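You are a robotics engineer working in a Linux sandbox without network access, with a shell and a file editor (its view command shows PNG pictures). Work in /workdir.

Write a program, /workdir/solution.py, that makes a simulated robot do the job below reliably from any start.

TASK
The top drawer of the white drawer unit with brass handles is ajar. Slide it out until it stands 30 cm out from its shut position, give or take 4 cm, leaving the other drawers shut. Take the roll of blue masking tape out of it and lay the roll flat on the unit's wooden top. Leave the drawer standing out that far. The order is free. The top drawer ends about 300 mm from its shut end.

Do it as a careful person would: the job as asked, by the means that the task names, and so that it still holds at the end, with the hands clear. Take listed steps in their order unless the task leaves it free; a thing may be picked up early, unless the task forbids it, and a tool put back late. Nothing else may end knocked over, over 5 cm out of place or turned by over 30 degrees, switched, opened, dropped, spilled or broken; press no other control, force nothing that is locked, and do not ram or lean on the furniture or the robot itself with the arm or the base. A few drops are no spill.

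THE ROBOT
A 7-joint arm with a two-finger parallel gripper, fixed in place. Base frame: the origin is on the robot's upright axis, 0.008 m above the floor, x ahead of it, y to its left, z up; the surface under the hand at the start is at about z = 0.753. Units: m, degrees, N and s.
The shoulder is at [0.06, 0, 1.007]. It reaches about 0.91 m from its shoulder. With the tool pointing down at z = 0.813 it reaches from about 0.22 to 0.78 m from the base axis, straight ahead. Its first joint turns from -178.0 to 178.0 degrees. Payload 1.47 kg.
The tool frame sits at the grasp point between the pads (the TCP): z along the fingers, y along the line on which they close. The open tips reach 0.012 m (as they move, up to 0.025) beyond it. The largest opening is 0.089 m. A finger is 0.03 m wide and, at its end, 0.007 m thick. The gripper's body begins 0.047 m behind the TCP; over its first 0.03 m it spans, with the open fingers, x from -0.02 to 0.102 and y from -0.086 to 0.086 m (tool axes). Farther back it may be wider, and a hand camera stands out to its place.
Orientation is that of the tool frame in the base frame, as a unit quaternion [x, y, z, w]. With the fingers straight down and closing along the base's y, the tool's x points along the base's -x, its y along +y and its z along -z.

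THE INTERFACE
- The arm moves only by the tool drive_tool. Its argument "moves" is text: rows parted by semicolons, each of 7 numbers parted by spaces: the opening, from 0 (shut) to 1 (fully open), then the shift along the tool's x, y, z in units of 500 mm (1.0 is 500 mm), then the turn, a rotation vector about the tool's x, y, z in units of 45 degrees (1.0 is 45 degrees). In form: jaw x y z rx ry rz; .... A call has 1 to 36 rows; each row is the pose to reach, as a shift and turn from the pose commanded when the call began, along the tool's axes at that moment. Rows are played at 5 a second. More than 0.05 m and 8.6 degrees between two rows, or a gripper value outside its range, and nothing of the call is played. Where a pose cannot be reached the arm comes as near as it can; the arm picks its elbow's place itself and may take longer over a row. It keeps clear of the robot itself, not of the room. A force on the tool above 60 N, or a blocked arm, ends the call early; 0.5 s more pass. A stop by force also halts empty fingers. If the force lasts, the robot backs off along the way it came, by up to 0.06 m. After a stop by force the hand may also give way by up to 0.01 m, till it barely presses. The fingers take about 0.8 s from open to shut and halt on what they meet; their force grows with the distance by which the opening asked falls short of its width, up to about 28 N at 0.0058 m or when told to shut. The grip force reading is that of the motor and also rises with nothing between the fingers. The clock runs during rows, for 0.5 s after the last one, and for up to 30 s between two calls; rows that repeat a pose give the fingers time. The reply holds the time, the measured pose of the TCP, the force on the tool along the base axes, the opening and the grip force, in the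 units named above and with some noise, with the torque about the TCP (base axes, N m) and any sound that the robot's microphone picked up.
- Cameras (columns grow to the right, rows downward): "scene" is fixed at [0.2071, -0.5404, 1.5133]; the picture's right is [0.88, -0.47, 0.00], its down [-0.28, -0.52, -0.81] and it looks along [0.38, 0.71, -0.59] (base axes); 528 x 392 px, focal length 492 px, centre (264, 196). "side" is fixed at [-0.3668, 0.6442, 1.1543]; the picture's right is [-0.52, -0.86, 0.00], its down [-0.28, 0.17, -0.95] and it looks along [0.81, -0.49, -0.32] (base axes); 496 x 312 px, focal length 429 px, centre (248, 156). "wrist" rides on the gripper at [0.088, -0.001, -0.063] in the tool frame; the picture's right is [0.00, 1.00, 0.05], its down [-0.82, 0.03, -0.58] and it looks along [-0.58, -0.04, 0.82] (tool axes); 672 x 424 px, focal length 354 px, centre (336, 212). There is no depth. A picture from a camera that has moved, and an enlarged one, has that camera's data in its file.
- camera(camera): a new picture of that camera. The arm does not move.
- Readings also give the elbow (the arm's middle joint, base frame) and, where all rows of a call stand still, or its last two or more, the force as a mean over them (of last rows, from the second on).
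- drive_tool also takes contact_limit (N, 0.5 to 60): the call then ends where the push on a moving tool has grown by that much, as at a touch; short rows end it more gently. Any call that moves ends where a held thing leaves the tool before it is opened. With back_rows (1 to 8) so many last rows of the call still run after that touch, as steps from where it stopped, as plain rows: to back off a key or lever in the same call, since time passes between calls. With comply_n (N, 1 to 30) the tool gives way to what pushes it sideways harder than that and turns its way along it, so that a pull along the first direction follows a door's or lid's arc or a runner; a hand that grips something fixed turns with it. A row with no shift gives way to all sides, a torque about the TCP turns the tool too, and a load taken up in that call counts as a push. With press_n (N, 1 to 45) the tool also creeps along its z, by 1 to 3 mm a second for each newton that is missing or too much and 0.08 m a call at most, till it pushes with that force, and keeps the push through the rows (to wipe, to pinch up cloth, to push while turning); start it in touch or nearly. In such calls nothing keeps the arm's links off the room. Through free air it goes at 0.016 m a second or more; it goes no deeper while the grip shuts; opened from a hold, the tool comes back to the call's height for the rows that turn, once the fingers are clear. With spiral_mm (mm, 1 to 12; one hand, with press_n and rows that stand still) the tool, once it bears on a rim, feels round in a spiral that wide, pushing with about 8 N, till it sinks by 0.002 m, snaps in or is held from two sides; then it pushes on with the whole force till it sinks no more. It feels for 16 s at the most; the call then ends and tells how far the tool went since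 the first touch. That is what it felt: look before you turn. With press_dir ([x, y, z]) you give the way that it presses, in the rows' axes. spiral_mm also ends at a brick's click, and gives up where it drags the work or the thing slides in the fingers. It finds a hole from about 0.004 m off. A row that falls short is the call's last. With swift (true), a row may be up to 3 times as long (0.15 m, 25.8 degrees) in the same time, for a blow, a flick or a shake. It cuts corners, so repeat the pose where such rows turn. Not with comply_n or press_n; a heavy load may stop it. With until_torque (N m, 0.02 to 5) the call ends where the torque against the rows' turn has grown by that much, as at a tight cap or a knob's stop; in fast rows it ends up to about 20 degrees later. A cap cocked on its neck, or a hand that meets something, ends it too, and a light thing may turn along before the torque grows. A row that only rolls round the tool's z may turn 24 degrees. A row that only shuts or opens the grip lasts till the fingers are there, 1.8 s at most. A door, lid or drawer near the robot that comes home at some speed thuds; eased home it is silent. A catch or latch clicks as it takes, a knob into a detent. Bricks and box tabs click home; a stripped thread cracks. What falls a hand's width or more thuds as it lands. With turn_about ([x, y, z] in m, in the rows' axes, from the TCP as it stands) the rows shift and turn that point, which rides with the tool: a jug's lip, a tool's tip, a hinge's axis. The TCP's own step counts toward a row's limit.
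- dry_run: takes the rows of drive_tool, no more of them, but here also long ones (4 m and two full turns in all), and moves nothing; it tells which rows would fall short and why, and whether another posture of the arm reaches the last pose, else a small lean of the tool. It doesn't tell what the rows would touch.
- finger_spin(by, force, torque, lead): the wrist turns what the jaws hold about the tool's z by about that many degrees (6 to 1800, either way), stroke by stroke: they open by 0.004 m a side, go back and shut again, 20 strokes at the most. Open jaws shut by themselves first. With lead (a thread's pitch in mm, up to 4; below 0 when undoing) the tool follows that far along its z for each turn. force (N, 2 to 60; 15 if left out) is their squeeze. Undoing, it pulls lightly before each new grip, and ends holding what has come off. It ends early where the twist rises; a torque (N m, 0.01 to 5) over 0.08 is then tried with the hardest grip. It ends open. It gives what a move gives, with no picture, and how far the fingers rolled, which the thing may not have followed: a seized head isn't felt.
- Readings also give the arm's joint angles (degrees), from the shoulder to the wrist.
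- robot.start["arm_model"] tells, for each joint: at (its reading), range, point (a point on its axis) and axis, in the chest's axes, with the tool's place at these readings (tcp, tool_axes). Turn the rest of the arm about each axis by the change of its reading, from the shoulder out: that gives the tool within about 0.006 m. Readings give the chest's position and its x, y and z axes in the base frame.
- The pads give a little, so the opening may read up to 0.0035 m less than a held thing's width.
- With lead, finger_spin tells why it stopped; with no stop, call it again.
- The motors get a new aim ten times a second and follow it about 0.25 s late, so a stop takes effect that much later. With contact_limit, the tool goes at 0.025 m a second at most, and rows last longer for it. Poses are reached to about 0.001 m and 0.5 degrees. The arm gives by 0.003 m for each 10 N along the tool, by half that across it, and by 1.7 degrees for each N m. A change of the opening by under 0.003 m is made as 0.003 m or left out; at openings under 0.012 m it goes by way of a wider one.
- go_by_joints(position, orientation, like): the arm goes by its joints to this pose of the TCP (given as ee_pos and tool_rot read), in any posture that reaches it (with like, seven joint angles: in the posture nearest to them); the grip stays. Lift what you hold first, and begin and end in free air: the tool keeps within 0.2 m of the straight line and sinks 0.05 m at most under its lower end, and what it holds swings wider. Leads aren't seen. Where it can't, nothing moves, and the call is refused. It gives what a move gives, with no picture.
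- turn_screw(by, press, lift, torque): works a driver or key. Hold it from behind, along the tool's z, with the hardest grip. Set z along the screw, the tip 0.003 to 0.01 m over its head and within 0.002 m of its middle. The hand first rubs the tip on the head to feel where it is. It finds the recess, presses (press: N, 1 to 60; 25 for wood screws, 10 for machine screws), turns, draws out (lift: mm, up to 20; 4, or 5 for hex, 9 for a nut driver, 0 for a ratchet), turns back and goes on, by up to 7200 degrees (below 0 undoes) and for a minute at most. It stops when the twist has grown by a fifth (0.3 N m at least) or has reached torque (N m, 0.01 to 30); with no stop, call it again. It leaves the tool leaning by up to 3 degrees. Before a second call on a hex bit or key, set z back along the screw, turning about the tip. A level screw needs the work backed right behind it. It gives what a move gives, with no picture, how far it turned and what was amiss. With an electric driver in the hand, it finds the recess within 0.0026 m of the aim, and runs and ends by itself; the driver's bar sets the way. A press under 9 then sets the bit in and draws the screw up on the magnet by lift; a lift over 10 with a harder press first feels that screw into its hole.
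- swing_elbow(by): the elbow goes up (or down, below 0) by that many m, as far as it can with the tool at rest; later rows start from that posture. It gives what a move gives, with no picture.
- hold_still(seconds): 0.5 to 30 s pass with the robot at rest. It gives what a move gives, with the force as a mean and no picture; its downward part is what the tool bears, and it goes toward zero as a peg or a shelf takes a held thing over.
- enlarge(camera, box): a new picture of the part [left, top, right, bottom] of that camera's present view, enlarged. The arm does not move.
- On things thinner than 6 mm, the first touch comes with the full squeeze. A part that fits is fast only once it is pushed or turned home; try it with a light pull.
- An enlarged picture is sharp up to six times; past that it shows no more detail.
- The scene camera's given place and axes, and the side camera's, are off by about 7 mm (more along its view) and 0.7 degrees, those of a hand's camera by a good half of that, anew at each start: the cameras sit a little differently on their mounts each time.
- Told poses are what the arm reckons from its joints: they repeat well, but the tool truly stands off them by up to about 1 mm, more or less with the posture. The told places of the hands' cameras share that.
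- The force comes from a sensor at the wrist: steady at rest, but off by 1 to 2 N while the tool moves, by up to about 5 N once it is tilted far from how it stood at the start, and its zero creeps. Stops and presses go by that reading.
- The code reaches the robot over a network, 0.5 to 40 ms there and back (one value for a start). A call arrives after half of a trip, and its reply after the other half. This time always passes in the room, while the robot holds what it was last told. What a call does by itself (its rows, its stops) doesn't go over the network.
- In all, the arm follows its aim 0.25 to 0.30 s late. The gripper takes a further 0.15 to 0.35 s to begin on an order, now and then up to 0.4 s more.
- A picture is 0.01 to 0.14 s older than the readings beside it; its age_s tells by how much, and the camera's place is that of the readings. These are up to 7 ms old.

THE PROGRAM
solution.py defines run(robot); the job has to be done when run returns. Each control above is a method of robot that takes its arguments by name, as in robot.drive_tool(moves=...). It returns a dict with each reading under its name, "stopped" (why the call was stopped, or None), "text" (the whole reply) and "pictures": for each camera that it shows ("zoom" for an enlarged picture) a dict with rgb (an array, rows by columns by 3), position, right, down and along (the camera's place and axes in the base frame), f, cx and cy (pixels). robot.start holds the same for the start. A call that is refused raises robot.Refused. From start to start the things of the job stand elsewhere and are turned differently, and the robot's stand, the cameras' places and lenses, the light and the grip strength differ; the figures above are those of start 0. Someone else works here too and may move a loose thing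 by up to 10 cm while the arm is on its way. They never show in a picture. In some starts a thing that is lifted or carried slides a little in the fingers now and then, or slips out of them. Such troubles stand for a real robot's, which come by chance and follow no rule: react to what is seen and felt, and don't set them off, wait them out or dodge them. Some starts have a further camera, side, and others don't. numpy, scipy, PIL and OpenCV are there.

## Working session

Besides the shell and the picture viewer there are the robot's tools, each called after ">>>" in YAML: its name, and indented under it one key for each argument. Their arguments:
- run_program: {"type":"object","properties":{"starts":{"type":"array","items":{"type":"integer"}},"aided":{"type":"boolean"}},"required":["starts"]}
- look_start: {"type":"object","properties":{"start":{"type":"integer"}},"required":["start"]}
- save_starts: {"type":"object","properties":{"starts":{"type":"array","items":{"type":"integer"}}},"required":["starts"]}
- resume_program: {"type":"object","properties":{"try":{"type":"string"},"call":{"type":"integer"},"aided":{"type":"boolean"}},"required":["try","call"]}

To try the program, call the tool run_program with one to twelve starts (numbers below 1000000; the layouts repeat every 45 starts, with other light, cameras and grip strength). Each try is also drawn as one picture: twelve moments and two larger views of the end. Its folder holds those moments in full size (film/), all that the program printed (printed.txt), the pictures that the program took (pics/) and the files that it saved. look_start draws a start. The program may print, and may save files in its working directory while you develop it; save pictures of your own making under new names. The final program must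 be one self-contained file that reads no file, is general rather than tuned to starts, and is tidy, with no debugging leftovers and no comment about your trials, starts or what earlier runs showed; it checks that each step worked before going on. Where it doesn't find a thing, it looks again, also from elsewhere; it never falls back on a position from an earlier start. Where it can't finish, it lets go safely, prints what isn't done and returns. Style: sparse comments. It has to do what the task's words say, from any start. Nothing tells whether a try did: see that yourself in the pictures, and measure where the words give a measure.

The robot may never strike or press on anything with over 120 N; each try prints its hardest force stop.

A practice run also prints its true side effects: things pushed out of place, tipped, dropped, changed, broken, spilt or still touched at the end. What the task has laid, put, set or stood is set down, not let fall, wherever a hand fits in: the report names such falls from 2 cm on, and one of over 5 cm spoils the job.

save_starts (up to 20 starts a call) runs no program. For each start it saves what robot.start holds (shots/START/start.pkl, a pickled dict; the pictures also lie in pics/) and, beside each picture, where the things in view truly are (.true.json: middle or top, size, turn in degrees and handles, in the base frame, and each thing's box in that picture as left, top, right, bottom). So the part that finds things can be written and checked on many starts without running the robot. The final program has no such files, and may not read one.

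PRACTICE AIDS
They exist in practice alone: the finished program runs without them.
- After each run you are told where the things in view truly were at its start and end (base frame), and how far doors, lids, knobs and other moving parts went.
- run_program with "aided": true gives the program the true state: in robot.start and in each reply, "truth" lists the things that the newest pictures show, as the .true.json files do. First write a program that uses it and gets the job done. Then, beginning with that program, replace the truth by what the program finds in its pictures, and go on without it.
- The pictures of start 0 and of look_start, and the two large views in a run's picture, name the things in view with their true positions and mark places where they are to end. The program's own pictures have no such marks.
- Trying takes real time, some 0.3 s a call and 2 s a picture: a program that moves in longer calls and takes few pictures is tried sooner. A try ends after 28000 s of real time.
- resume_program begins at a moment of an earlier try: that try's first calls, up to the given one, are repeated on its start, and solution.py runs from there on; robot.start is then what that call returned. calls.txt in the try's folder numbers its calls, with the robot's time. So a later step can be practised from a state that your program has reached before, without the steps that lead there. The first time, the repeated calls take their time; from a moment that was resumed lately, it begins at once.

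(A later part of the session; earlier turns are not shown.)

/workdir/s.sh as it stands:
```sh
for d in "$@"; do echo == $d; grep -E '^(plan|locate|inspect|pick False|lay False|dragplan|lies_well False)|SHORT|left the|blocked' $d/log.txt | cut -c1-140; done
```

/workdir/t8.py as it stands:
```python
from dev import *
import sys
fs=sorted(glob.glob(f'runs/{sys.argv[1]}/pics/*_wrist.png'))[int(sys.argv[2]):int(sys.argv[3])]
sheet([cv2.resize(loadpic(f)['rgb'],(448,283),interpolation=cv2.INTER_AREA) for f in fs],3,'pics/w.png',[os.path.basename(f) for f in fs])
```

>>> run_program:
  starts: [5,10,11,16,47,53,59,60,63,52,58,45]

```text
start 5: the program ran to its end; ended at 97 s after 54 calls; force stops 0; side effects: none; picture: runs/029_start5/film.png
truly, at the start (base frame, m): top drawer middle [0.661, 0.203, 0.692], slid to 0.06 (shut 0.0, open 0.475); top of the drawer unit top [0.793, 0.199, 0.786], turned -92.0 degrees
truly, at the end (base frame, m): top drawer middle [0.419, 0.212, 0.692], slid to 0.3013 (shut 0.0, open 0.475); masking tape middle [0.813, 0.04, 0.798], turned 152.0 degrees; top of the drawer unit top [0.793, 0.199, 0.786], turned -92.0 degrees; kitchen scale tare button middle [0.53, 0.082, 0.805], slid to -0.0 (shut 0.0, open 0.002); ruler middle [0.427, 0.296, 0.682], turned 27.0 degrees; clothes peg's jaw middle [0.32, 0.109, 0.69], turned to -0.0 degrees (shut 0.0, open 14.0); clothes peg's jaw middle [0.289, 0.11, 0.69], turned to -0.0 degrees (shut 0.0, open 14.0); kitchen scale middle [0.614, 0.139, 0.795], turned -88.0 degrees; clothes peg middle [0.32, 0.115, 0.683], turned -84.0 degrees; pencil middle [0.339, 0.365, 0.684], turned -2.0 degrees; clothes peg's jaw middle [0.26, 0.111, 0.69], turned to -0.0 degrees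 (shut 0.0, open 14.0); clothes peg middle [0.29, 0.116, 0.683], turned -96.0 degrees; clothes peg middle [0.26, 0.117, 0.683], turned -87.0 degrees; weighing cup middle [0.651, 0.316, 0.811], turned -134.0 degrees
truly, parts that move: top drawer slides from 0 (shut) to 475 (open) mm: 60 at the start, 59.9 to 301.4 on the way, 301.3 at the end; kitchen scale tare button slides from 0 (shut) to 2 (open) mm: -0 at the start, -0 to -0 on the way, -0 at the end; clothes peg's jaw turns from 0 (shut) to 14 (open) degrees: -0 at the start, -0 to -0 on the way, -0 at the end; dial turns from 0 (shut) to 355 (open) degrees: 0 at the start, 0 to 0 on the way, 0 at the end; curing box lid turns from 0 (shut) to 105 (open) degrees: -0 at the start, -0 to -0 on the way, -0 at the end; turntable platter turns from 0 (shut) to 360 (open) degrees: 0 at the start, 0 to 0 on the way, 0 at the end; second drawer slides from 0 (shut) to 475 (open) mm: 0 at the start, 0 to 0 on the way, 0 at the end; clothes peg's jaw turns from 0 (shut) to 14 (open) degrees: -0 at the start, -0 to -0 on the way, -0 at the end
Done: the roll lies on the top and the drawer stands 30 cm out.

start 10: the program ran to its end; ended at 201 s after 99 calls; force stops 0; side effects: none; picture: runs/029_start10/film.png
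truly, at the start (base frame, m): top drawer middle [0.71, 0.219, 0.681], slid to 0.06 (shut 0.0, open 0.475); top of the drawer unit top [0.843, 0.218, 0.774], turned -91.0 degrees; weighing cup middle [0.674, 0.35, 0.799], turned -91.0 degrees; kitchen scale tare button middle [0.567, 0.109, 0.793], slid to -0.0 (shut 0.0, open 0.002); kitchen scale middle [0.667, 0.13, 0.783], turned -111.0 degrees; model grit tub lid middle [0.78, 0.396, 0.829], turned -94.0 degrees; model grit tub middle [0.783, 0.396, 0.802], turned -94.0 degrees
truly, at the end (base frame, m): top drawer middle [0.469, 0.222, 0.681], slid to 0.3006 (shut 0.0, open 0.475); masking tape middle [0.795, 0.269, 0.788], turned -157.0 degrees; top of the drawer unit top [0.843, 0.218, 0.774], turned -91.0 degrees; kitchen scale tare button middle [0.567, 0.109, 0.793], slid to -0.0 (shut 0.0, open 0.002); clothes peg's jaw middle [0.42, 0.116, 0.679], turned to -0.0 degrees (shut 0.0, open 14.0); clothes peg's jaw middle [0.449, 0.116, 0.679], turned to -0.0 degrees (shut 0.0, open 14.0); clothes peg middle [0.419, 0.123, 0.672], turned -86.0 degrees; clothes peg's jaw middle [0.48, 0.115, 0.679], turned to -0.0 degrees (shut 0.0, open 14.0); clothes peg middle [0.449, 0.122, 0.672], turned -95.0 degrees; weighing cup middle [0.674, 0.35, 0.799], turned -91.0 degrees; kitchen scale middle [0.667, 0.13, 0.783], turned -111.0 degrees; clothes peg middle [0.479, 0.122, 0.672], turned -83.0 degrees; pencil middle [0.508, 0.367, 0.673], turned -9.0 degrees; ruler middle [0.577, 0.304, 0.67], turned 15.0 degrees; model grit tub lid middle [0.78, 0.396, 0.829], turned -94.0 degrees
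truly, parts that move: top drawer slides from 0 (shut) to 475 (open) mm: 60 at the start, 60 to 370.4 on the way, 300.6 at the end; kitchen scale tare button slides from 0 (shut) to 2 (open) mm: -0 at the start, -0 to -0 on the way, -0 at the end; dial turns from 0 (shut) to 355 (open) degrees: 0 at the start, 0 to 0 on the way, 0 at the end; curing box lid turns from 0 (shut) to 105 (open) degrees: -0 at the start, -0 to -0 on the way, -0 at the end; turntable platter turns from 0 (shut) to 360 (open) degrees: 0 at the start, 0 to 0 on the way, 0 at the end; clothes peg's jaw turns from 0 (shut) to 14 (open) degrees: -0 at the start, -0 to -0 on the way, -0 at the end; clothes peg's jaw turns from 0 (shut) to 14 (open) degrees: -0 at the start, -0 to -0 on the way, -0 at the end; clothes peg's jaw turns from 0 (shut) to 14 (open) degrees: -0 at the start, -0 to -0 on the way, -0 at the end
Done: the roll lies on the top and the drawer stands 30 cm out.

start 11: the program ran to its end; ended at 152 s after 81 calls; force stops 0; side effects: none; picture: runs/029_start11/film.png
truly, at the start (base frame, m): top drawer middle [0.704, 0.241, 0.681], slid to 0.06 (shut 0.0, open 0.475); top of the drawer unit top [0.836, 0.229, 0.775], turned -95.0 degrees; weighing cup middle [0.667, 0.321, 0.8], turned -124.0 degrees; clothes peg's jaw middle [0.602, 0.143, 0.68], turned to -0.0 degrees (shut 0.0, open 14.0); kitchen scale middle [0.721, 0.161, 0.784], turned -45.0 degrees; clothes peg middle [0.602, 0.149, 0.672], turned -90.0 degrees
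truly, at the end (base frame, m): top drawer middle [0.467, 0.261, 0.681], slid to 0.298 (shut 0.0, open 0.475); masking tape middle [0.767, 0.4, 0.788], turned 112.0 degrees; top of the drawer unit top [0.836, 0.229, 0.775], turned -95.0 degrees; weighing cup middle [0.667, 0.321, 0.8], turned -124.0 degrees; clothes peg's jaw middle [0.394, 0.161, 0.68], turned to -0.0 degrees (shut 0.0, open 14.0); clothes peg's jaw middle [0.365, 0.163, 0.68], turned to -0.0 degrees (shut 0.0, open 14.0); clothes peg's jaw middle [0.425, 0.158, 0.68], turned to -0.0 degrees (shut 0.0, open 14.0); clothes peg middle [0.395, 0.167, 0.672], turned -99.0 degrees; clothes peg middle [0.365, 0.17, 0.672], turned -90.0 degrees; clothes peg middle [0.425, 0.165, 0.672], turned -87.0 degrees; pencil middle [0.457, 0.413, 0.673], turned -5.0 degrees; ruler middle [0.541, 0.333, 0.671], turned 24.0 degrees; kitchen scale middle [0.721, 0.161, 0.784], turned -45.0 degrees; kitchen scale tare button middle [0.699, 0.061, 0.794], slid to -0.0 (shut 0.0, open 0.002)
truly, parts that move: top drawer slides from 0 (shut) to 475 (open) mm: 60 at the start, 58 to 375.2 on the way, 298 at the end; clothes peg's jaw turns from 0 (shut) to 14 (open) degrees: -0 at the start, -0 to -0 on the way, -0 at the end; kitchen scale tare button slides from 0 (shut) to 2 (open) mm: -0 at the start, -0 to -0 on the way, -0 at the end; dial turns from 0 (shut) to 355 (open) degrees: 0 at the start, 0 to 0 on the way, 0 at the end; curing box lid turns from 0 (shut) to 105 (open) degrees: -0 at the start, -0 to -0 on the way, -0 at the end; turntable platter turns from 0 (shut) to 360 (open) degrees: 0 at the start, 0 to 0 on the way, 0 at the end; clothes peg's jaw turns from 0 (shut) to 14 (open) degrees: -0 at the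 start, -0 to -0 on the way, -0 at the end; clothes peg's jaw turns from 0 (shut) to 14 (open) degrees: -0 at the start, -0 to -0 on the way, -0 at the end
Done: the roll lies on the top and the drawer stands 30 cm out.

start 16: the program ran to its end; ended at 203 s after 102 calls; force stops 0; side effects: none; picture: runs/029_start16/film.png
truly, at the start (base frame, m): top drawer middle [0.714, 0.217, 0.689], slid to 0.06 (shut 0.0, open 0.475); top of the drawer unit top [0.846, 0.207, 0.782], turned -94.0 degrees; turntable switch middle [0.573, -0.189, 0.784], turned to -7.0 degrees (shut -7.0, open 7.0); turntable platter middle [0.68, -0.197, 0.799], turned to 0.0 degrees (shut 0.0, open 360.0); display turntable middle [0.676, -0.196, 0.779], turned -94.0 degrees; left turret hatch middle [0.704, -0.408, 0.833], turned to -0.0 degrees (shut 0.0, open 110.0); right turret hatch middle [0.686, -0.435, 0.833], turned to -0.0 degrees (shut 0.0, open 110.0); tank turret middle [0.698, -0.424, 0.822], turned to -0.0 degrees (shut 0.0, open 90.0); model tank middle [0.698, -0.424, 0.786], turned -32.0 degrees; kitchen scale tare button middle [0.667, 0.14, 0.802], slid to -0.0 (shut 0.0, open 0.002)
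truly, at the end (base frame, m): top drawer middle [0.475, 0.235, 0.689], slid to 0.2992 (shut 0.0, open 0.475); masking tape middle [0.625, 0.25, 0.796], turned 57.0 degrees; top of the drawer unit top [0.846, 0.207, 0.782], turned -94.0 degrees; clothes peg's jaw middle [0.468, 0.129, 0.687], turned to -0.0 degrees (shut 0.0, open 14.0); kitchen scale tare button middle [0.667, 0.14, 0.802], slid to -0.0 (shut 0.0, open 0.002); clothes peg's jaw middle [0.496, 0.127, 0.687], turned to -0.0 degrees (shut 0.0, open 14.0); clothes peg middle [0.467, 0.135, 0.68], turned -89.0 degrees; weighing cup middle [0.686, 0.349, 0.808], turned -94.0 degrees; clothes peg middle [0.497, 0.133, 0.68], turned -98.0 degrees; clothes peg's jaw middle [0.528, 0.124, 0.687], turned to -0.0 degrees (shut 0.0, open 14.0); clothes peg middle [0.527, 0.131, 0.68], turned -86.0 degrees; pencil middle [0.574, 0.381, 0.681], turned -9.0 degrees; ruler middle [0.605, 0.304, 0.678], turned -15.0 degrees; kitchen scale middle [0.762, 0.104, 0.791], turned -143.0 degrees; model grit tub lid middle [0.804, 0.364, 0.837], turned -144.0 degrees
truly, parts that move: top drawer slides from 0 (shut) to 475 (open) mm: 60 at the start, 59.2 to 376.7 on the way, 299.2 at the end; turntable switch turns from -7 (shut) to 7 (open) degrees: -7 at the start, -7 to -7 on the way, -7 at the end; turntable platter turns from 0 (shut) to 360 (open) degrees: 0 at the start, 0 to 0 on the way, 0 at the end; left turret hatch turns from 0 (shut) to 110 (open) degrees: -0 at the start, -0 to -0 on the way, -0 at the end; right turret hatch turns from 0 (shut) to 110 (open) degrees: -0 at the start, -0 to -0 on the way, -0 at the end; tank turret turns from 0 (shut) to 90 (open) degrees: -0 at the start, -0 to -0 on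 the way, -0 at the end; kitchen scale tare button slides from 0 (shut) to 2 (open) mm: -0 at the start, -0 to -0 on the way, -0 at the end; dial turns from 0 (shut) to 355 (open) degrees: 0 at the start, 0 to 0 on the way, 0 at the end
Done: the roll lies on the top and the drawer stands 30 cm out.

start 47: the program ran to its end; ended at 93 s after 52 calls; force stops 0; side effects: none; picture: runs/029_start47/film.png
truly, at the start (base frame, m): top drawer middle [0.639, 0.385, 0.674], slid to 0.06 (shut 0.0, open 0.475); masking tape middle [0.569, 0.405, 0.675], turned 102.0 degrees; top of the drawer unit top [0.771, 0.4, 0.768], turned -84.0 degrees; kitchen scale tare button middle [0.573, 0.294, 0.787], slid to -0.0 (shut 0.0, open 0.002); kitchen scale middle [0.675, 0.288, 0.777], turned -126.0 degrees; turntable switch middle [0.576, -0.04, 0.769], turned to -7.0 degrees (shut -7.0, open 7.0); weighing cup middle [0.535, 0.506, 0.793], turned -119.0 degrees; turntable platter middle [0.684, -0.028, 0.785], turned to 0.0 degrees (shut 0.0, open 360.0); display turntable middle [0.68, -0.028, 0.765], turned -84.0 degrees
truly, at the end (base frame, m): top drawer middle [0.399, 0.358, 0.674], slid to 0.3017 (shut 0.0, open 0.475); masking tape middle [0.642, 0.526, 0.78], turned 97.0 degrees; top of the drawer unit top [0.771, 0.4, 0.768], turned -84.0 degrees; weighing cup middle [0.535, 0.506, 0.793], turned -119.0 degrees; kitchen scale tare button middle [0.573, 0.294, 0.787], slid to -0.0 (shut 0.0, open 0.002); clothes peg's jaw middle [0.371, 0.248, 0.672], turned to -0.0 degrees (shut 0.0, open 14.0); clothes peg's jaw middle [0.4, 0.251, 0.672], turned to -0.0 degrees (shut 0.0, open 14.0); clothes peg middle [0.37, 0.254, 0.665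], turned -79.0 degrees; clothes peg's jaw middle [0.431, 0.255, 0.672], turned to -0.0 degrees (shut 0.0, open 14.0); clothes peg middle [0.4, 0.257, 0.665], turned -88.0 degrees; pencil middle [0.43, 0.52, 0.666], turned 6.0 degrees; ruler middle [0.524, 0.433, 0.664], turned -5.0 degrees; kitchen scale middle [0.675, 0.288, 0.777], turned -126.0 degrees
truly, parts that move: top drawer slides from 0 (shut) to 475 (open) mm: 60 at the start, 59.8 to 301.7 on the way, 301.7 at the end; kitchen scale tare button slides from 0 (shut) to 2 (open) mm: -0 at the start, -0 to -0 on the way, -0 at the end; turntable switch turns from -7 (shut) to 7 (open) degrees: -7 at the start, -7 to -7 on the way, -7 at the end; turntable platter turns from 0 (shut) to 360 (open) degrees: 0 at the start, 0 to 0 on the way, 0 at the end; dial turns from 0 (shut) to 355 (open) degrees: 0 at the start, 0 to 0 on the way, 0 at the end; curing box lid turns from 0 (shut) to 105 (open) degrees: -0 at the start, -0 to -0 on the way, -0 at the end; third drawer slides from 0 (shut) to 475 (open) mm: 0 at the start, 0 to 0 on the way, 0 at the end; clothes peg's jaw turns from 0 (shut) to 14 (open) degrees: -0 at the start, -0 to -0 on the way, -0 at the end
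Done: the roll lies on the top and the drawer stands 30 cm out.

start 53: the program ran to its end; ended at 147 s after 81 calls; force stops 0; side effects: none; picture: runs/029_start53/film.png
truly, at the start (base frame, m): top drawer middle [0.643, 0.29, 0.675], slid to 0.06 (shut 0.0, open 0.475); top of the drawer unit top [0.775, 0.291, 0.769], turned -90.0 degrees
truly, at the end (base frame, m): top drawer middle [0.403, 0.289, 0.675], slid to 0.2996 (shut 0.0, open 0.475); masking tape middle [0.875, 0.131, 0.782], turned -11.0 degrees; top of the drawer unit top [0.775, 0.291, 0.769], turned -90.0 degrees; clothes peg's jaw middle [0.336, 0.208, 0.672], turned to -0.0 degrees (shut 0.0, open 14.0); clothes peg's jaw middle [0.305, 0.207, 0.672], turned to -0.0 degrees (shut 0.0, open 14.0); weighing cup middle [0.591, 0.389, 0.794], turned -93.0 degrees; clothes peg's jaw middle [0.276, 0.207, 0.672], turned to -0.0 degrees (shut 0.0, open 14.0); clothes peg middle [0.335, 0.213, 0.666], turned -82.0 degrees; clothes peg middle [0.305, 0.213, 0.666], turned -94.0 degrees; kitchen scale tare button middle [0.584, 0.183, 0.788], slid to -0.0 (shut 0.0, open 0.002); clothes peg middle [0.275, 0.213, 0.666], turned -85.0 degrees; ruler middle [0.403, 0.41, 0.664], turned 12.0 degrees; pencil middle [0.343, 0.463, 0.667], turned 0.0 degrees; model grit tub lid middle [0.7, 0.379, 0.823], turned -101.0 degrees; model grit tub middle [0.703, 0.378, 0.796], turned -101.0 degrees; kitchen scale middle [0.686, 0.187, 0.778], turned -120.0 degrees
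truly, parts that move: top drawer slides from 0 (shut) to 475 (open) mm: 60 at the start, 59.1 to 331.9 on the way, 299.6 at the end; kitchen scale tare button slides from 0 (shut) to 2 (open) mm: -0 at the start, -0 to -0 on the way, -0 at the end; dial turns from 0 (shut) to 355 (open) degrees: 0 at the start, 0 to 0 on the way, 0 at the end; curing box lid turns from 0 (shut) to 105 (open) degrees: -0 at the start, -0 to -0 on the way, -0 at the end; turntable platter turns from 0 (shut) to 360 (open) degrees: 0 at the start, 0 to 0 on the way, 0 at the end; clothes peg's jaw turns from 0 (shut) to 14 (open) degrees: -0 at the start, -0 to -0 on the way, -0 at the end; clothes peg's jaw turns from 0 (shut) to 14 (open) degrees: -0 at the start, -0 to -0 on the way, -0 at the end; clothes peg's jaw turns from 0 (shut) to 14 (open) degrees: -0 at the start, -0 to -0 on the way, -0 at the end
Done: the roll lies on the top and the drawer stands 30 cm out.

start 59: the program ran to its end; ended at 124 s after 70 calls; force stops 0; side effects: none; picture: runs/029_start59/film.png
truly, at the start (base frame, m): top drawer middle [0.69, 0.288, 0.681], slid to 0.06 (shut 0.0, open 0.475); top of the drawer unit top [0.823, 0.296, 0.774], turned -86.0 degrees; kitchen scale tare button middle [0.646, 0.077, 0.793], slid to -0.0 (shut 0.0, open 0.002); clothes peg's jaw middle [0.568, 0.2, 0.678], turned to -0.0 degrees (shut 0.0, open 14.0); clothes peg middle [0.567, 0.206, 0.671], turned -81.0 degrees; clothes peg's jaw middle [0.597, 0.202, 0.678], turned to -0.0 degrees (shut 0.0, open 14.0); clothes peg middle [0.597, 0.208, 0.671], turned -90.0 degrees; kitchen scale middle [0.724, 0.143, 0.783], turned -82.0 degrees; turntable switch middle [0.607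, -0.134, 0.775], turned to -7.0 degrees (shut -7.0, open 7.0); weighing cup middle [0.648, 0.37, 0.799], turned -46.0 degrees
truly, at the end (base frame, m): top drawer middle [0.45, 0.272, 0.681], slid to 0.3009 (shut 0.0, open 0.475); masking tape middle [0.744, 0.307, 0.787], turned 127.0 degrees; top of the drawer unit top [0.823, 0.296, 0.774], turned -86.0 degrees; clothes peg's jaw middle [0.388, 0.189, 0.678], turned to -0.0 degrees (shut 0.0, open 14.0); clothes peg's jaw middle [0.357, 0.187, 0.678], turned to -0.0 degrees (shut 0.0, open 14.0); clothes peg's jaw middle [0.328, 0.185, 0.678], turned to -0.0 degrees (shut 0.0, open 14.0); ruler middle [0.42, 0.371, 0.67], turned -10.0 degrees; clothes peg middle [0.386, 0.195, 0.671], turned -78.0 degrees; clothes peg middle [0.357, 0.193, 0.671], turned -90.0 degrees; weighing cup middle [0.648, 0.37, 0.799], turned -46.0 degrees; clothes peg middle [0.327, 0.191, 0.671], turned -81.0 degrees; pencil middle [0.38, 0.444, 0.672], turned 4.0 degrees; kitchen scale middle [0.724, 0.143, 0.783], turned -82.0 degrees; model grit tub lid middle [0.759, 0.418, 0.829], turned -82.0 degrees; model grit tub middle [0.763, 0.419, 0.802], turned -82.0 degrees
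truly, parts that move: top drawer slides from 0 (shut) to 475 (open) mm: 60 at the start, 59.7 to 300.9 on the way, 300.9 at the end; kitchen scale tare button slides from 0 (shut) to 2 (open) mm: -0 at the start, -0 to -0 on the way, -0 at the end; clothes peg's jaw turns from 0 (shut) to 14 (open) degrees: -0 at the start, -0 to -0 on the way, -0 at the end; clothes peg's jaw turns from 0 (shut) to 14 (open) degrees: -0 at the start, -0 to -0 on the way, -0 at the end; turntable switch turns from -7 (shut) to 7 (open) degrees: -7 at the start, -7 to -7 on the way, -7 at the end; clothes peg's jaw turns from 0 (shut) to 14 (open) degrees: -0 at the start, -0 to -0 on the way, -0 at the end; dial turns from 0 (shut) to 355 (open) degrees: 0 at the start, 0 to 0 on the way, 0 at the end; curing box lid turns from 0 (shut) to 105 (open) degrees: -0 at the start, -0 to -0 on the way, -0 at the end
Done: the roll lies on the top and the drawer stands 30 cm out.

start 60: the program ran to its end; ended at 91 s after 53 calls; force stops 0; side effects: none; picture: runs/029_start60/film.png
truly, at the start (base frame, m): top drawer middle [0.704, 0.279, 0.685], slid to 0.06 (shut 0.0, open 0.475); masking tape middle [0.635, 0.256, 0.687], turned 102.0 degrees; top of the drawer unit top [0.837, 0.277, 0.779], turned -91.0 degrees; kitchen scale tare button middle [0.599, 0.192, 0.798], slid to -0.0 (shut 0.0, open 0.002); turntable switch middle [0.588, -0.134, 0.78], turned to -7.0 degrees (shut -7.0, open 7.0); turntable platter middle [0.695, -0.136, 0.796], turned to 0.0 degrees (shut 0.0, open 360.0); clothes peg's jaw middle [0.574, 0.131, 0.683], turned to -0.0 degrees (shut 0.0, open 14.0); display turntable middle [0.691, -0.136, 0.776], turned -91.0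 degrees; clothes peg middle [0.574, 0.137, 0.676], turned -86.0 degrees; kitchen scale middle [0.69, 0.238, 0.788], turned -96.0 degrees
truly, at the end (base frame, m): top drawer middle [0.464, 0.283, 0.685], slid to 0.2995 (shut 0.0, open 0.475); masking tape middle [0.857, 0.099, 0.792], turned 0.0 degrees; top of the drawer unit top [0.837, 0.277, 0.779], turned -91.0 degrees; kitchen scale tare button middle [0.599, 0.192, 0.798], slid to -0.0 (shut 0.0, open 0.002); ruler middle [0.477, 0.347, 0.675], turned -1.0 degrees; pencil middle [0.391, 0.427, 0.677], turned 4.0 degrees; clothes peg's jaw middle [0.395, 0.134, 0.683], turned to -0.0 degrees (shut 0.0, open 14.0); clothes peg's jaw middle [0.364, 0.134, 0.683], turned to -0.0 degrees (shut 0.0, open 14.0); clothes peg's jaw middle [0.335, 0.134, 0.683], turned to -0.0 degrees (shut 0.0, open 14.0); kitchen scale middle [0.69, 0.238, 0.788], turned -96.0 degrees; clothes peg middle [0.394, 0.14, 0.676], turned -83.0 degrees; clothes peg middle [0.364, 0.14, 0.676], turned -95.0 degrees; clothes peg middle [0.334, 0.141, 0.676], turned -86.0 degrees; weighing cup middle [0.702, 0.429, 0.804], turned -62.0 degrees
truly, parts that move: top drawer slides from 0 (shut) to 475 (open) mm: 60 at the start, 59.5 to 299.5 on the way, 299.5 at the end; kitchen scale tare button slides from 0 (shut) to 2 (open) mm: -0 at the start, -0 to -0 on the way, -0 at the end; turntable switch turns from -7 (shut) to 7 (open) degrees: -7 at the start, -7 to -7 on the way, -7 at the end; turntable platter turns from 0 (shut) to 360 (open) degrees: 0 at the start, 0 to 0 on the way, 0 at the end; clothes peg's jaw turns from 0 (shut) to 14 (open) degrees: -0 at the start, -0 to -0 on the way, -0 at the end; dial turns from 0 (shut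) to 355 (open) degrees: 0 at the start, 0 to 0 on the way, 0 at the end; curing box lid turns from 0 (shut) to 105 (open) degrees: -0 at the start, -0 to -0 on the way, -0 at the end; second drawer slides from 0 (shut) to 475 (open) mm: 0 at the start, 0 to 0 on the way, 0 at the end
Done: the roll lies on the top and the drawer stands 30 cm out.

start 63: the program ran to its end; ended at 139 s after 78 calls; force stops 0; side effects: none; picture: runs/029_start63/film.png
truly, at the start (base frame, m): top drawer middle [0.678, 0.201, 0.685], slid to 0.06 (shut 0.0, open 0.475); top of the drawer unit top [0.81, 0.186, 0.779], turned -97.0 degrees; kitchen scale tare button middle [0.561, 0.05, 0.798], slid to -0.0 (shut 0.0, open 0.002); kitchen scale middle [0.631, 0.124, 0.788], turned -76.0 degrees; turntable switch middle [0.52, -0.198, 0.78], turned to -7.0 degrees (shut -7.0, open 7.0); weighing cup middle [0.631, 0.394, 0.804], turned -138.0 degrees; model grit tub lid middle [0.737, 0.334, 0.833], turned -149.0 degrees; model grit tub middle [0.738, 0.331, 0.806], turned -149.0 degrees; turntable platter middle [0.627, -0.211, 0.796], turned to 0.0 degrees (shut 0.0, open 360.0); display turntable middle [0.623, -0.21, 0.776], turned -97.0 degrees
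truly, at the end (base frame, m): top drawer middle [0.435, 0.23, 0.685], slid to 0.3046 (shut 0.0, open 0.475); masking tape middle [0.611, 0.287, 0.791], turned -138.0 degrees; top of the drawer unit top [0.81, 0.186, 0.779], turned -97.0 degrees; clothes peg's jaw middle [0.36, 0.131, 0.683], turned to -0.0 degrees (shut 0.0, open 14.0); clothes peg's jaw middle [0.331, 0.135, 0.683], turned to -0.0 degrees (shut 0.0, open 14.0); clothes peg's jaw middle [0.391, 0.128, 0.683], turned to -0.0 degrees (shut 0.0, open 14.0); kitchen scale tare button middle [0.561, 0.05, 0.798], slid to -0.0 (shut 0.0, open 0.002); clothes peg middle [0.361, 0.138, 0.676], turned -101.0 degrees; pencil middle [0.43, 0.381, 0.677], turned -7.0 degrees; clothes peg middle [0.331, 0.141, 0.676], turned -92.0 degrees; clothes peg middle [0.391, 0.134, 0.676], turned -89.0 degrees; ruler middle [0.502, 0.29, 0.674], turned 3.0 degrees; weighing cup middle [0.631, 0.394, 0.804], turned -138.0 degrees; kitchen scale middle [0.631, 0.124, 0.788], turned -76.0 degrees; model grit tub lid middle [0.737, 0.334, 0.833], turned -149.0 degrees; model grit tub middle [0.738, 0.331, 0.806], turned -149.0 degrees
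truly, parts that move: top drawer slides from 0 (shut) to 475 (open) mm: 60 at the start, 60 to 343.8 on the way, 304.6 at the end; kitchen scale tare button slides from 0 (shut) to 2 (open) mm: -0 at the start, -0 to -0 on the way, -0 at the end; turntable switch turns from -7 (shut) to 7 (open) degrees: -7 at the start, -7 to -7 on the way, -7 at the end; turntable platter turns from 0 (shut) to 360 (open) degrees: 0 at the start, 0 to 0 on the way, 0 at the end; dial turns from 0 (shut) to 355 (open) degrees: 0 at the start, 0 to 0 on the way, 0 at the end; curing box lid turns from 0 (shut) to 105 (open) degrees: -0 at the start, -0 to -0 on the way, -0 at the end; clothes peg's jaw turns from 0 (shut) to 14 (open) degrees: -0 at the start, -0 to -0 on the way, -0 at the end; clothes peg's jaw turns from 0 (shut) to 14 (open) degrees: -0 at the start, -0 to -0 on the way, -0 at the end
Done: the roll lies on the top and the drawer stands 30 cm out.

start 52: the program ran to its end; ended at 104 s after 59 calls; force stops 0; side effects: none; picture: runs/029_start52/film.png
truly, at the start (base frame, m): top drawer middle [0.61, -0.345, 0.691], slid to 0.06 (shut 0.0, open 0.475); masking tape middle [0.594, -0.299, 0.69], turned -151.0 degrees; top of the drawer unit top [0.699, -0.443, 0.784], turned -138.0 degrees; weighing cup middle [0.638, -0.26, 0.81], turned -108.0 degrees
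truly, at the end (base frame, m): top drawer middle [0.449, -0.167, 0.691], slid to 0.3 (shut 0.0, open 0.475); masking tape middle [0.76, -0.264, 0.796], turned 172.0 degrees; top of the drawer unit top [0.699, -0.443, 0.784], turned -138.0 degrees; weighing cup middle [0.638, -0.26, 0.81], turned -108.0 degrees; clothes peg's jaw middle [0.374, -0.243, 0.689], turned to -0.0 degrees (shut 0.0, open 14.0); clothes peg middle [0.379, -0.238, 0.682], turned -133.0 degrees; clothes peg's jaw middle [0.393, -0.264, 0.689], turned to -0.0 degrees (shut 0.0, open 14.0); pencil middle [0.594, -0.103, 0.683], turned -51.0 degrees; clothes peg's jaw middle [0.415, -0.288, 0.689], turned to -0.0 degrees (shut 0.0, open 14.0); clothes peg middle [0.419, -0.283, 0.682], turned -130.0 degrees; kitchen scale tare button middle [0.433, -0.423, 0.804], slid to -0.0 (shut 0.0, open 0.002); ruler middle [0.622, -0.199, 0.68], turned -52.0 degrees; kitchen scale middle [0.529, -0.457, 0.793], turned -142.0 degrees
truly, parts that move: top drawer slides from 0 (shut) to 475 (open) mm: 60 at the start, 59.9 to 300 on the way, 300 at the end; kitchen scale tare button slides from 0 (shut) to 2 (open) mm: -0 at the start, -0 to -0 on the way, -0 at the end; dial turns from 0 (shut) to 355 (open) degrees: 0 at the start, 0 to 0 on the way, 0 at the end; curing box lid turns from 0 (shut) to 105 (open) degrees: -0 at the start, -0 to -0 on the way, -0 at the end; turntable platter turns from 0 (shut) to 360 (open) degrees: 0 at the start, 0 to 0 on the way, 0 at the end; clothes peg's jaw turns from 0 (shut) to 14 (open) degrees: -0 at the start, -0 to -0 on the way, -0 at the end; clothes peg's jaw turns from 0 (shut) to 14 (open) degrees: -0 at the start, -0 to -0 on the way, -0 at the end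; clothes peg's jaw turns from 0 (shut) to 14 (open) degrees: -0 at the start, -0 to -0 on the way, -0 at the end
Done: the roll lies on the top and the drawer stands 30 cm out.

start 58: the program ran to its end; ended at 109 s after 61 calls; force stops 0; side effects: none; picture: runs/029_start58/film.png
truly, at the start (base frame, m): top drawer middle [0.62, -0.29, 0.692], slid to 0.06 (shut 0.0, open 0.475); top of the drawer unit top [0.71, -0.388, 0.785], turned -137.0 degrees; weighing cup middle [0.694, -0.146, 0.81], turned -127.0 degrees; pencil middle [0.71, -0.128, 0.683], turned -47.0 degrees
truly, at the end (base frame, m): top drawer middle [0.468, -0.125, 0.692], slid to 0.2849 (shut 0.0, open 0.475); masking tape middle [0.748, -0.503, 0.797], turned -67.0 degrees; top of the drawer unit top [0.71, -0.388, 0.785], turned -137.0 degrees; clothes peg's jaw middle [0.363, -0.13, 0.689], turned to -0.0 degrees (shut 0.0, open 14.0); clothes peg's jaw middle [0.342, -0.107, 0.689], turned to -0.0 degrees (shut 0.0, open 14.0); clothes peg's jaw middle [0.322, -0.086, 0.689], turned to -0.0 degrees (shut 0.0, open 14.0); clothes peg middle [0.367, -0.125, 0.683], turned -129.0 degrees; clothes peg middle [0.347, -0.103, 0.683], turned -141.0 degrees; weighing cup middle [0.694, -0.146, 0.81], turned -127.0 degrees; clothes peg middle [0.326, -0.081, 0.683], turned -132.0 degrees; ruler middle [0.567, -0.051, 0.681], turned -45.0 degrees; kitchen scale middle [0.551, -0.316, 0.794], turned -83.0 degrees; pencil middle [0.557, 0.037, 0.683], turned -47.0 degrees; kitchen scale tare button middle [0.472, -0.381, 0.804], slid to -0.0 (shut 0.0, open 0.002)
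truly, parts that move: top drawer slides from 0 (shut) to 475 (open) mm: 60 at the start, 60 to 285.2 on the way, 284.9 at the end; kitchen scale tare button slides from 0 (shut) to 2 (open) mm: -0 at the start, -0 to -0 on the way, -0 at the end; dial turns from 0 (shut) to 355 (open) degrees: 0 at the start, 0 to 0 on the way, 0 at the end; curing box lid turns from 0 (shut) to 105 (open) degrees: -0 at the start, -0 to -0 on the way, -0 at the end; turntable platter turns from 0 (shut) to 360 (open) degrees: 0 at the start, 0 to 0 on the way, 0 at the end; clothes peg's jaw turns from 0 (shut) to 14 (open) degrees: -0 at the start, -0 to -0 on the way, -0 at the end; clothes peg's jaw turns from 0 (shut) to 14 (open) degrees: -0 at the start, -0 to -0 on the way, -0 at the end; clothes peg's jaw turns from 0 (shut) to 14 (open) degrees: -0 at the start, -0 to -0 on the way, -0 at the end
Done: the roll lies on the top and the drawer stands 28 cm out.

start 45: the program ran to its end; ended at 382 s after 163 calls; force stops 0; side effects: none; picture: runs/029_start45/film.png
truly, at the start (base frame, m): top drawer middle [0.67, 0.253, 0.677], slid to 0.06 (shut 0.0, open 0.475); top of the drawer unit top [0.802, 0.239, 0.771], turned -96.0 degrees; kitchen scale tare button middle [0.599, 0.16, 0.79], slid to -0.0 (shut 0.0, open 0.002); weighing cup middle [0.646, 0.386, 0.796], turned -96.0 degrees; kitchen scale middle [0.694, 0.196, 0.779], turned -102.0 degrees
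truly, at the end (base frame, m): top drawer middle [0.432, 0.276, 0.677], slid to 0.2993 (shut 0.0, open 0.475); masking tape middle [0.86, 0.06, 0.784], turned 2.0 degrees; top of the drawer unit top [0.802, 0.239, 0.771], turned -96.0 degrees; kitchen scale tare button middle [0.599, 0.16, 0.79], slid to -0.0 (shut 0.0, open 0.002); clothes peg's jaw middle [0.378, 0.174, 0.675], turned to -0.0 degrees (shut 0.0, open 14.0); clothes peg's jaw middle [0.407, 0.171, 0.675], turned to -0.0 degrees (shut 0.0, open 14.0); clothes peg middle [0.378, 0.181, 0.668], turned -91.0 degrees; pencil middle [0.464, 0.393, 0.669], turned -22.0 degrees; clothes peg's jaw middle [0.442, 0.17, 0.675], turned to -0.0 degrees (shut 0.0, open 14.0); clothes peg middle [0.408, 0.178, 0.668], turned -100.0 degrees; weighing cup middle [0.646, 0.386, 0.796], turned -96.0 degrees; clothes peg middle [0.441, 0.177, 0.668], turned -79.0 degrees; ruler middle [0.561, 0.338, 0.666], turned 27.0 degrees; kitchen scale middle [0.694, 0.196, 0.779], turned -102.0 degrees
truly, parts that move: top drawer slides from 0 (shut) to 475 (open) mm: 60 at the start, 58.2 to 339.1 on the way, 299.3 at the end; kitchen scale tare button slides from 0 (shut) to 2 (open) mm: -0 at the start, -0 to -0 on the way, -0 at the end; dial turns from 0 (shut) to 355 (open) degrees: 0 at the start, 0 to 0 on the way, 0 at the end; curing box lid turns from 0 (shut) to 105 (open) degrees: -0 at the start, -0 to -0 on the way, -0 at the end; turntable platter turns from 0 (shut) to 360 (open) degrees: 0 at the start, 0 to 0 on the way, 0 at the end; clothes peg's jaw turns from 0 (shut) to 14 (open) degrees: -0 at the start, -0 to -0 on the way, -0 at the end; clothes peg's jaw turns from 0 (shut) to 14 (open) degrees: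 -0 at the start, -0 to -0 on the way, -0 at the end; clothes peg's jaw turns from 0 (shut) to 14 (open) degrees: -0 at the start, -0 to -0 on the way, -0 at the end
Done: the roll lies on the top and the drawer stands 30 cm out.
```

```bash
cd /workdir && cat src/*.py > good_029_final.py; sh s.sh runs/029_start{45,10,16,59,52,58,63,53,11}
```

```text
== runs/029_start45
locate_roll None opening 0.300 
locate_roll [ 0.073 -0.081 -0.105  0.055] opening 0.337 
plan None 0.5s
dragplan (-10, array([ 0.028, -0.081, -0.081]), array([-0.072, -0.041, -0.081]))
locate_roll [-0.014 -0.048 -0.105  0.06 ] opening 0.337 
plan None 1.7s
dragplan (-10, array([-0.064, -0.048, -0.079]), array([-0.084, -0.048, -0.079]))
locate_roll [ 0.083 -0.074 -0.105  0.06 ] opening 0.337 
plan None 0.4s
dragplan (-10, array([ 0.033, -0.074, -0.079]), array([-0.067, -0.054, -0.079]))
locate_roll [-0.009 -0.054 -0.105  0.06 ] opening 0.337 
plan None 1.7s
dragplan (-10, array([-0.059, -0.054, -0.079]), array([-0.079, -0.054, -0.079]))
locate_roll [-0.03  -0.053 -0.105  0.06 ] opening 0.337 
plan None 2.7s
dragplan (-10, array([-0.08 , -0.053, -0.079]), array([-0.1  , -0.053, -0.079]))
locate_roll [-0.05  -0.052 -0.105  0.06 ] opening 0.337 
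plan ((110, 20), (30, 20), array([ 0.364, -0.168,  0.   ,  0.06 ]), 'h 0.055') 2.0s
inspect_top [ 0.368 -0.173  0.001  0.06 ] opening 0.337 
== runs/029_start10
locate_roll [ 0.092 -0.018 -0.105  0.056] opening 0.300 
locate_roll [ 0.024 -0.017 -0.105  0.059] opening 0.368 
plan None 0.5s
dragplan (-10, array([-0.025, -0.017, -0.079]), array([-0.085, -0.017, -0.079]))
locate_roll [-0.033 -0.014 -0.105  0.059] opening 0.368 
plan ((-50, 35), (30, 35), array([0.244, 0.048, 0.   , 0.059]), 'h 0.055') 1.5s
inspect_top [0.244 0.051 0.004 0.059] opening 0.368 
== runs/029_start16
locate_roll [ 0.089 -0.035 -0.105  0.057] opening 0.299 
locate_roll [ 0.013 -0.034 -0.105  0.058] opening 0.375 
plan None 1.3s
dragplan (-10, array([-0.035, -0.034, -0.08 ]), array([-0.075, -0.034, -0.08 ]))
locate_roll [-0.025 -0.034 -0.105  0.058] opening 0.375 
plan ((-30, 20), (0, 20), array([0.064, 0.024, 0.   , 0.058]), 'h 0.035') 2.9s
inspect_top [0.068 0.026 0.002 0.058] opening 0.375 
== runs/029_start59
locate_roll [-0.066 -0.027 -0.105  0.058] opening 0.300 
plan ((10, 20), (90, 20), array([0.208, 0.018, 0.   , 0.058]), 'h 0.055') 2.7s
pick False opening 0.300 
locate_roll [-0.066 -0.027 -0.105  0.058] opening 0.300 
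plan ((0, 20), (90, 20), array([0.208, 0.018, 0.   , 0.058]), 'h 0.055') 2.7s
pick False opening 0.300 
locate_roll [-0.066 -0.027 -0.105  0.058] opening 0.300 
plan ((70, 20), (90, 20), array([0.208, 0.018, 0.   , 0.058]), 'h 0.055') 2.8s
inspect_top [0.213 0.016 0.004 0.058] opening 0.300 
== runs/029_start52
locate_roll [-0.126  0.02  -0.105  0.052] opening 0.300 
plan ((70, 20), (30, 20), array([0.196, 0.168, 0.   , 0.052]), 'h 0.095') 3.5s
inspect_top [0.198 0.166 0.    0.052] opening 0.300 
== runs/029_start58
locate_roll [-0.016 -0.036 -0.105  0.052] opening 0.284 
plan ((60, 45), (45, 45), array([ 0.4  , -0.048,  0.   ,  0.052]), 'h 0.055') 2.6s
inspect_top [ 0.401 -0.05   0.001  0.052] opening 0.284 
== runs/029_start63
locate_roll [ 0.003 -0.098 -0.105  0.056] opening 0.298 
locate_roll [-0.038 -0.098 -0.105  0.056] opening 0.340 
plan ((60, 20), (45, 20), array([0.082, 0.078, 0.   , 0.056]), 'h 0.035') 3.1s
inspect_top [0.082 0.078 0.002 0.056] opening 0.340 
== runs/029_start53
locate_roll [ 0.021  0.048 -0.105  0.058] opening 0.299 
locate_roll [-0.008  0.048 -0.105  0.058] opening 0.330 
plan ((-30, 35), (-15, 35), array([ 0.388, -0.162,  0.   ,  0.058]), 'h 0.095') 1.4s
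inspect_top [ 0.39  -0.161  0.002  0.058] opening 0.330 
== runs/029_start11
locate_roll [ 0.075 -0.033 -0.105  0.056] opening 0.299 
locate_roll [ 0.003 -0.034 -0.105  0.058] opening 0.376 
plan ((0, 35), (30, 35), array([0.202, 0.168, 0.   , 0.058]), 'h 0.095') 1.5s
inspect_top [0.206 0.165 0.002 0.058] opening 0.376 
```

```bash
cd /workdir && sed -n '/^plan/,$p' runs/029_start59/log.txt | cut -c1-150 | head -48; python t8.py 029_start59 8 17
```

```text
plan ((10, 20), (90, 20), array([0.208, 0.018, 0.   , 0.058]), 'h 0.055') 2.7s
    58.9 [-0.089  0.015 -0.005] miss 1 [  6  20  27 136 -66  16  79] F [0.0, -0.2, -1.1] w 0.0449   
  pic 9
 find_roll (None, 0.0)
pick False opening 0.300 
    63.9 [-0.149  0.02   0.221] miss 2 [ 20 -17  12 133  28  56 -77] F [-0.1, -0.1, -0.4] w 0.0449   
  pic 10
 seen opening 0.29977532917423766
 find_roll (array([-0.065, -0.028, -0.105,  0.058]), 0.66)
    66.8 [-0.065 -0.028  0.12 ] miss 0 [ 17   6  12 123   5  51 -88] F [-0.3, 0.1, -0.1] w 0.0449   
  pic 11
 find_roll (array([-0.066, -0.027, -0.103,  0.058]), 0.65)
locate_roll [-0.066 -0.027 -0.105  0.058] opening 0.300 
plan ((0, 20), (90, 20), array([0.208, 0.018, 0.   , 0.058]), 'h 0.055') 2.7s
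    75.7 [-0.082  0.017 -0.005] miss 1 [ 27  18   8 135 -54  15  81] F [0.0, -0.3, 0.0] w 0.0449   
  pic 12
 find_roll (None, 0.0)
pick False opening 0.300 
    80.9 [-0.149  0.021  0.22 ] miss 1 [ 39 -16  -6 134  22  53 -72] F [0.0, 0.0, -0.4] w 0.0449   
  pic 13
 seen opening 0.29977532917423766
 find_roll (array([-0.065, -0.028, -0.105,  0.058]), 0.66)
    83.9 [-0.065 -0.028  0.12 ] miss 0 [ 37   6  -8 122   8  52 -90] F [0.0, -0.2, -0.1] w 0.0449   
  pic 14
 find_roll (array([-0.066, -0.027, -0.103,  0.058]), 0.65)
locate_roll [-0.066 -0.027 -0.105  0.058] opening 0.300 
plan ((70, 20), (90, 20), array([0.208, 0.018, 0.   , 0.058]), 'h 0.055') 2.8s
    91.0 [-0.119 -0.016 -0.004] miss 1 [ 38  12  -1 144  56  14 -90] F [-0.2, -0.2, -0.6] w 0.0449   
  pic 15
 find_roll (array([-0.065, -0.027, -0.105,  0.058]), 0.68)
    96.2 [-0.108 -0.017 -0.072] miss 1 [  32   26    5  135   79   10 -115] F [-0.1, -0.2, -0.2] w 0.0449 4.0  
    97.8 [-0.108 -0.017 -0.072] miss 0 [  32   26    5  135   79   10 -115] F [-0.2, 0.0, -0.2] w 0.022   
pick True opening 0.300 
    104.2 [0.163 0.015 0.088] miss 2 [ 24  50  -8  64  28  64 -87] F [-0.4, -0.3, -1.4] w 0.022   
    107.8 [0.165 0.013 0.034] miss 9 [ 25  54  -8  65  31  59 -89] F [-0.4, 0.0, -0.1] w 0.0216 3.0 in row 16: the force on the tool changed by as muc
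    109.2 [0.165 0.013 0.034] miss 0 [ 25  54  -8  65  31  59 -89] F [-0.1, -0.2, -0.5] w 0.04   
    111.7 [ 0.165 -0.002  0.077] miss 1 [ 24  50  -9  66  29  63 -89] F [-0.3, -0.2, -0.7] w 0.04 15.0  
lay True opening 0.300 
    115.3 [ 0.158 -0.063  0.199] miss 1 [ 57  23 -38 109  28  14 -12] F [-0.1, -0.1, -0.8] w 0.04   
  pic 16
    118.2 [0.158 0.098 0.2  ] miss 1 [ 70  39 -45  91  24  23   8] F [-0.1, -0.2, -0.6] w 0.04   
  pic 17
 find_roll (array([0.213, 0.016, 0.004, 0.058]), 0.76)
inspect_top [0.213 0.016 0.004 0.058] opening 0.300 
lies_well True opening 0.300 
    123.0 [-0.15   0.019  0.221] miss 1 [ 67 -20 -31 134  11  51 -64] F [-0.3, -0.2, -0.5] w 0.04   
  pic 18
 seen opening 0.29977532917423766
```

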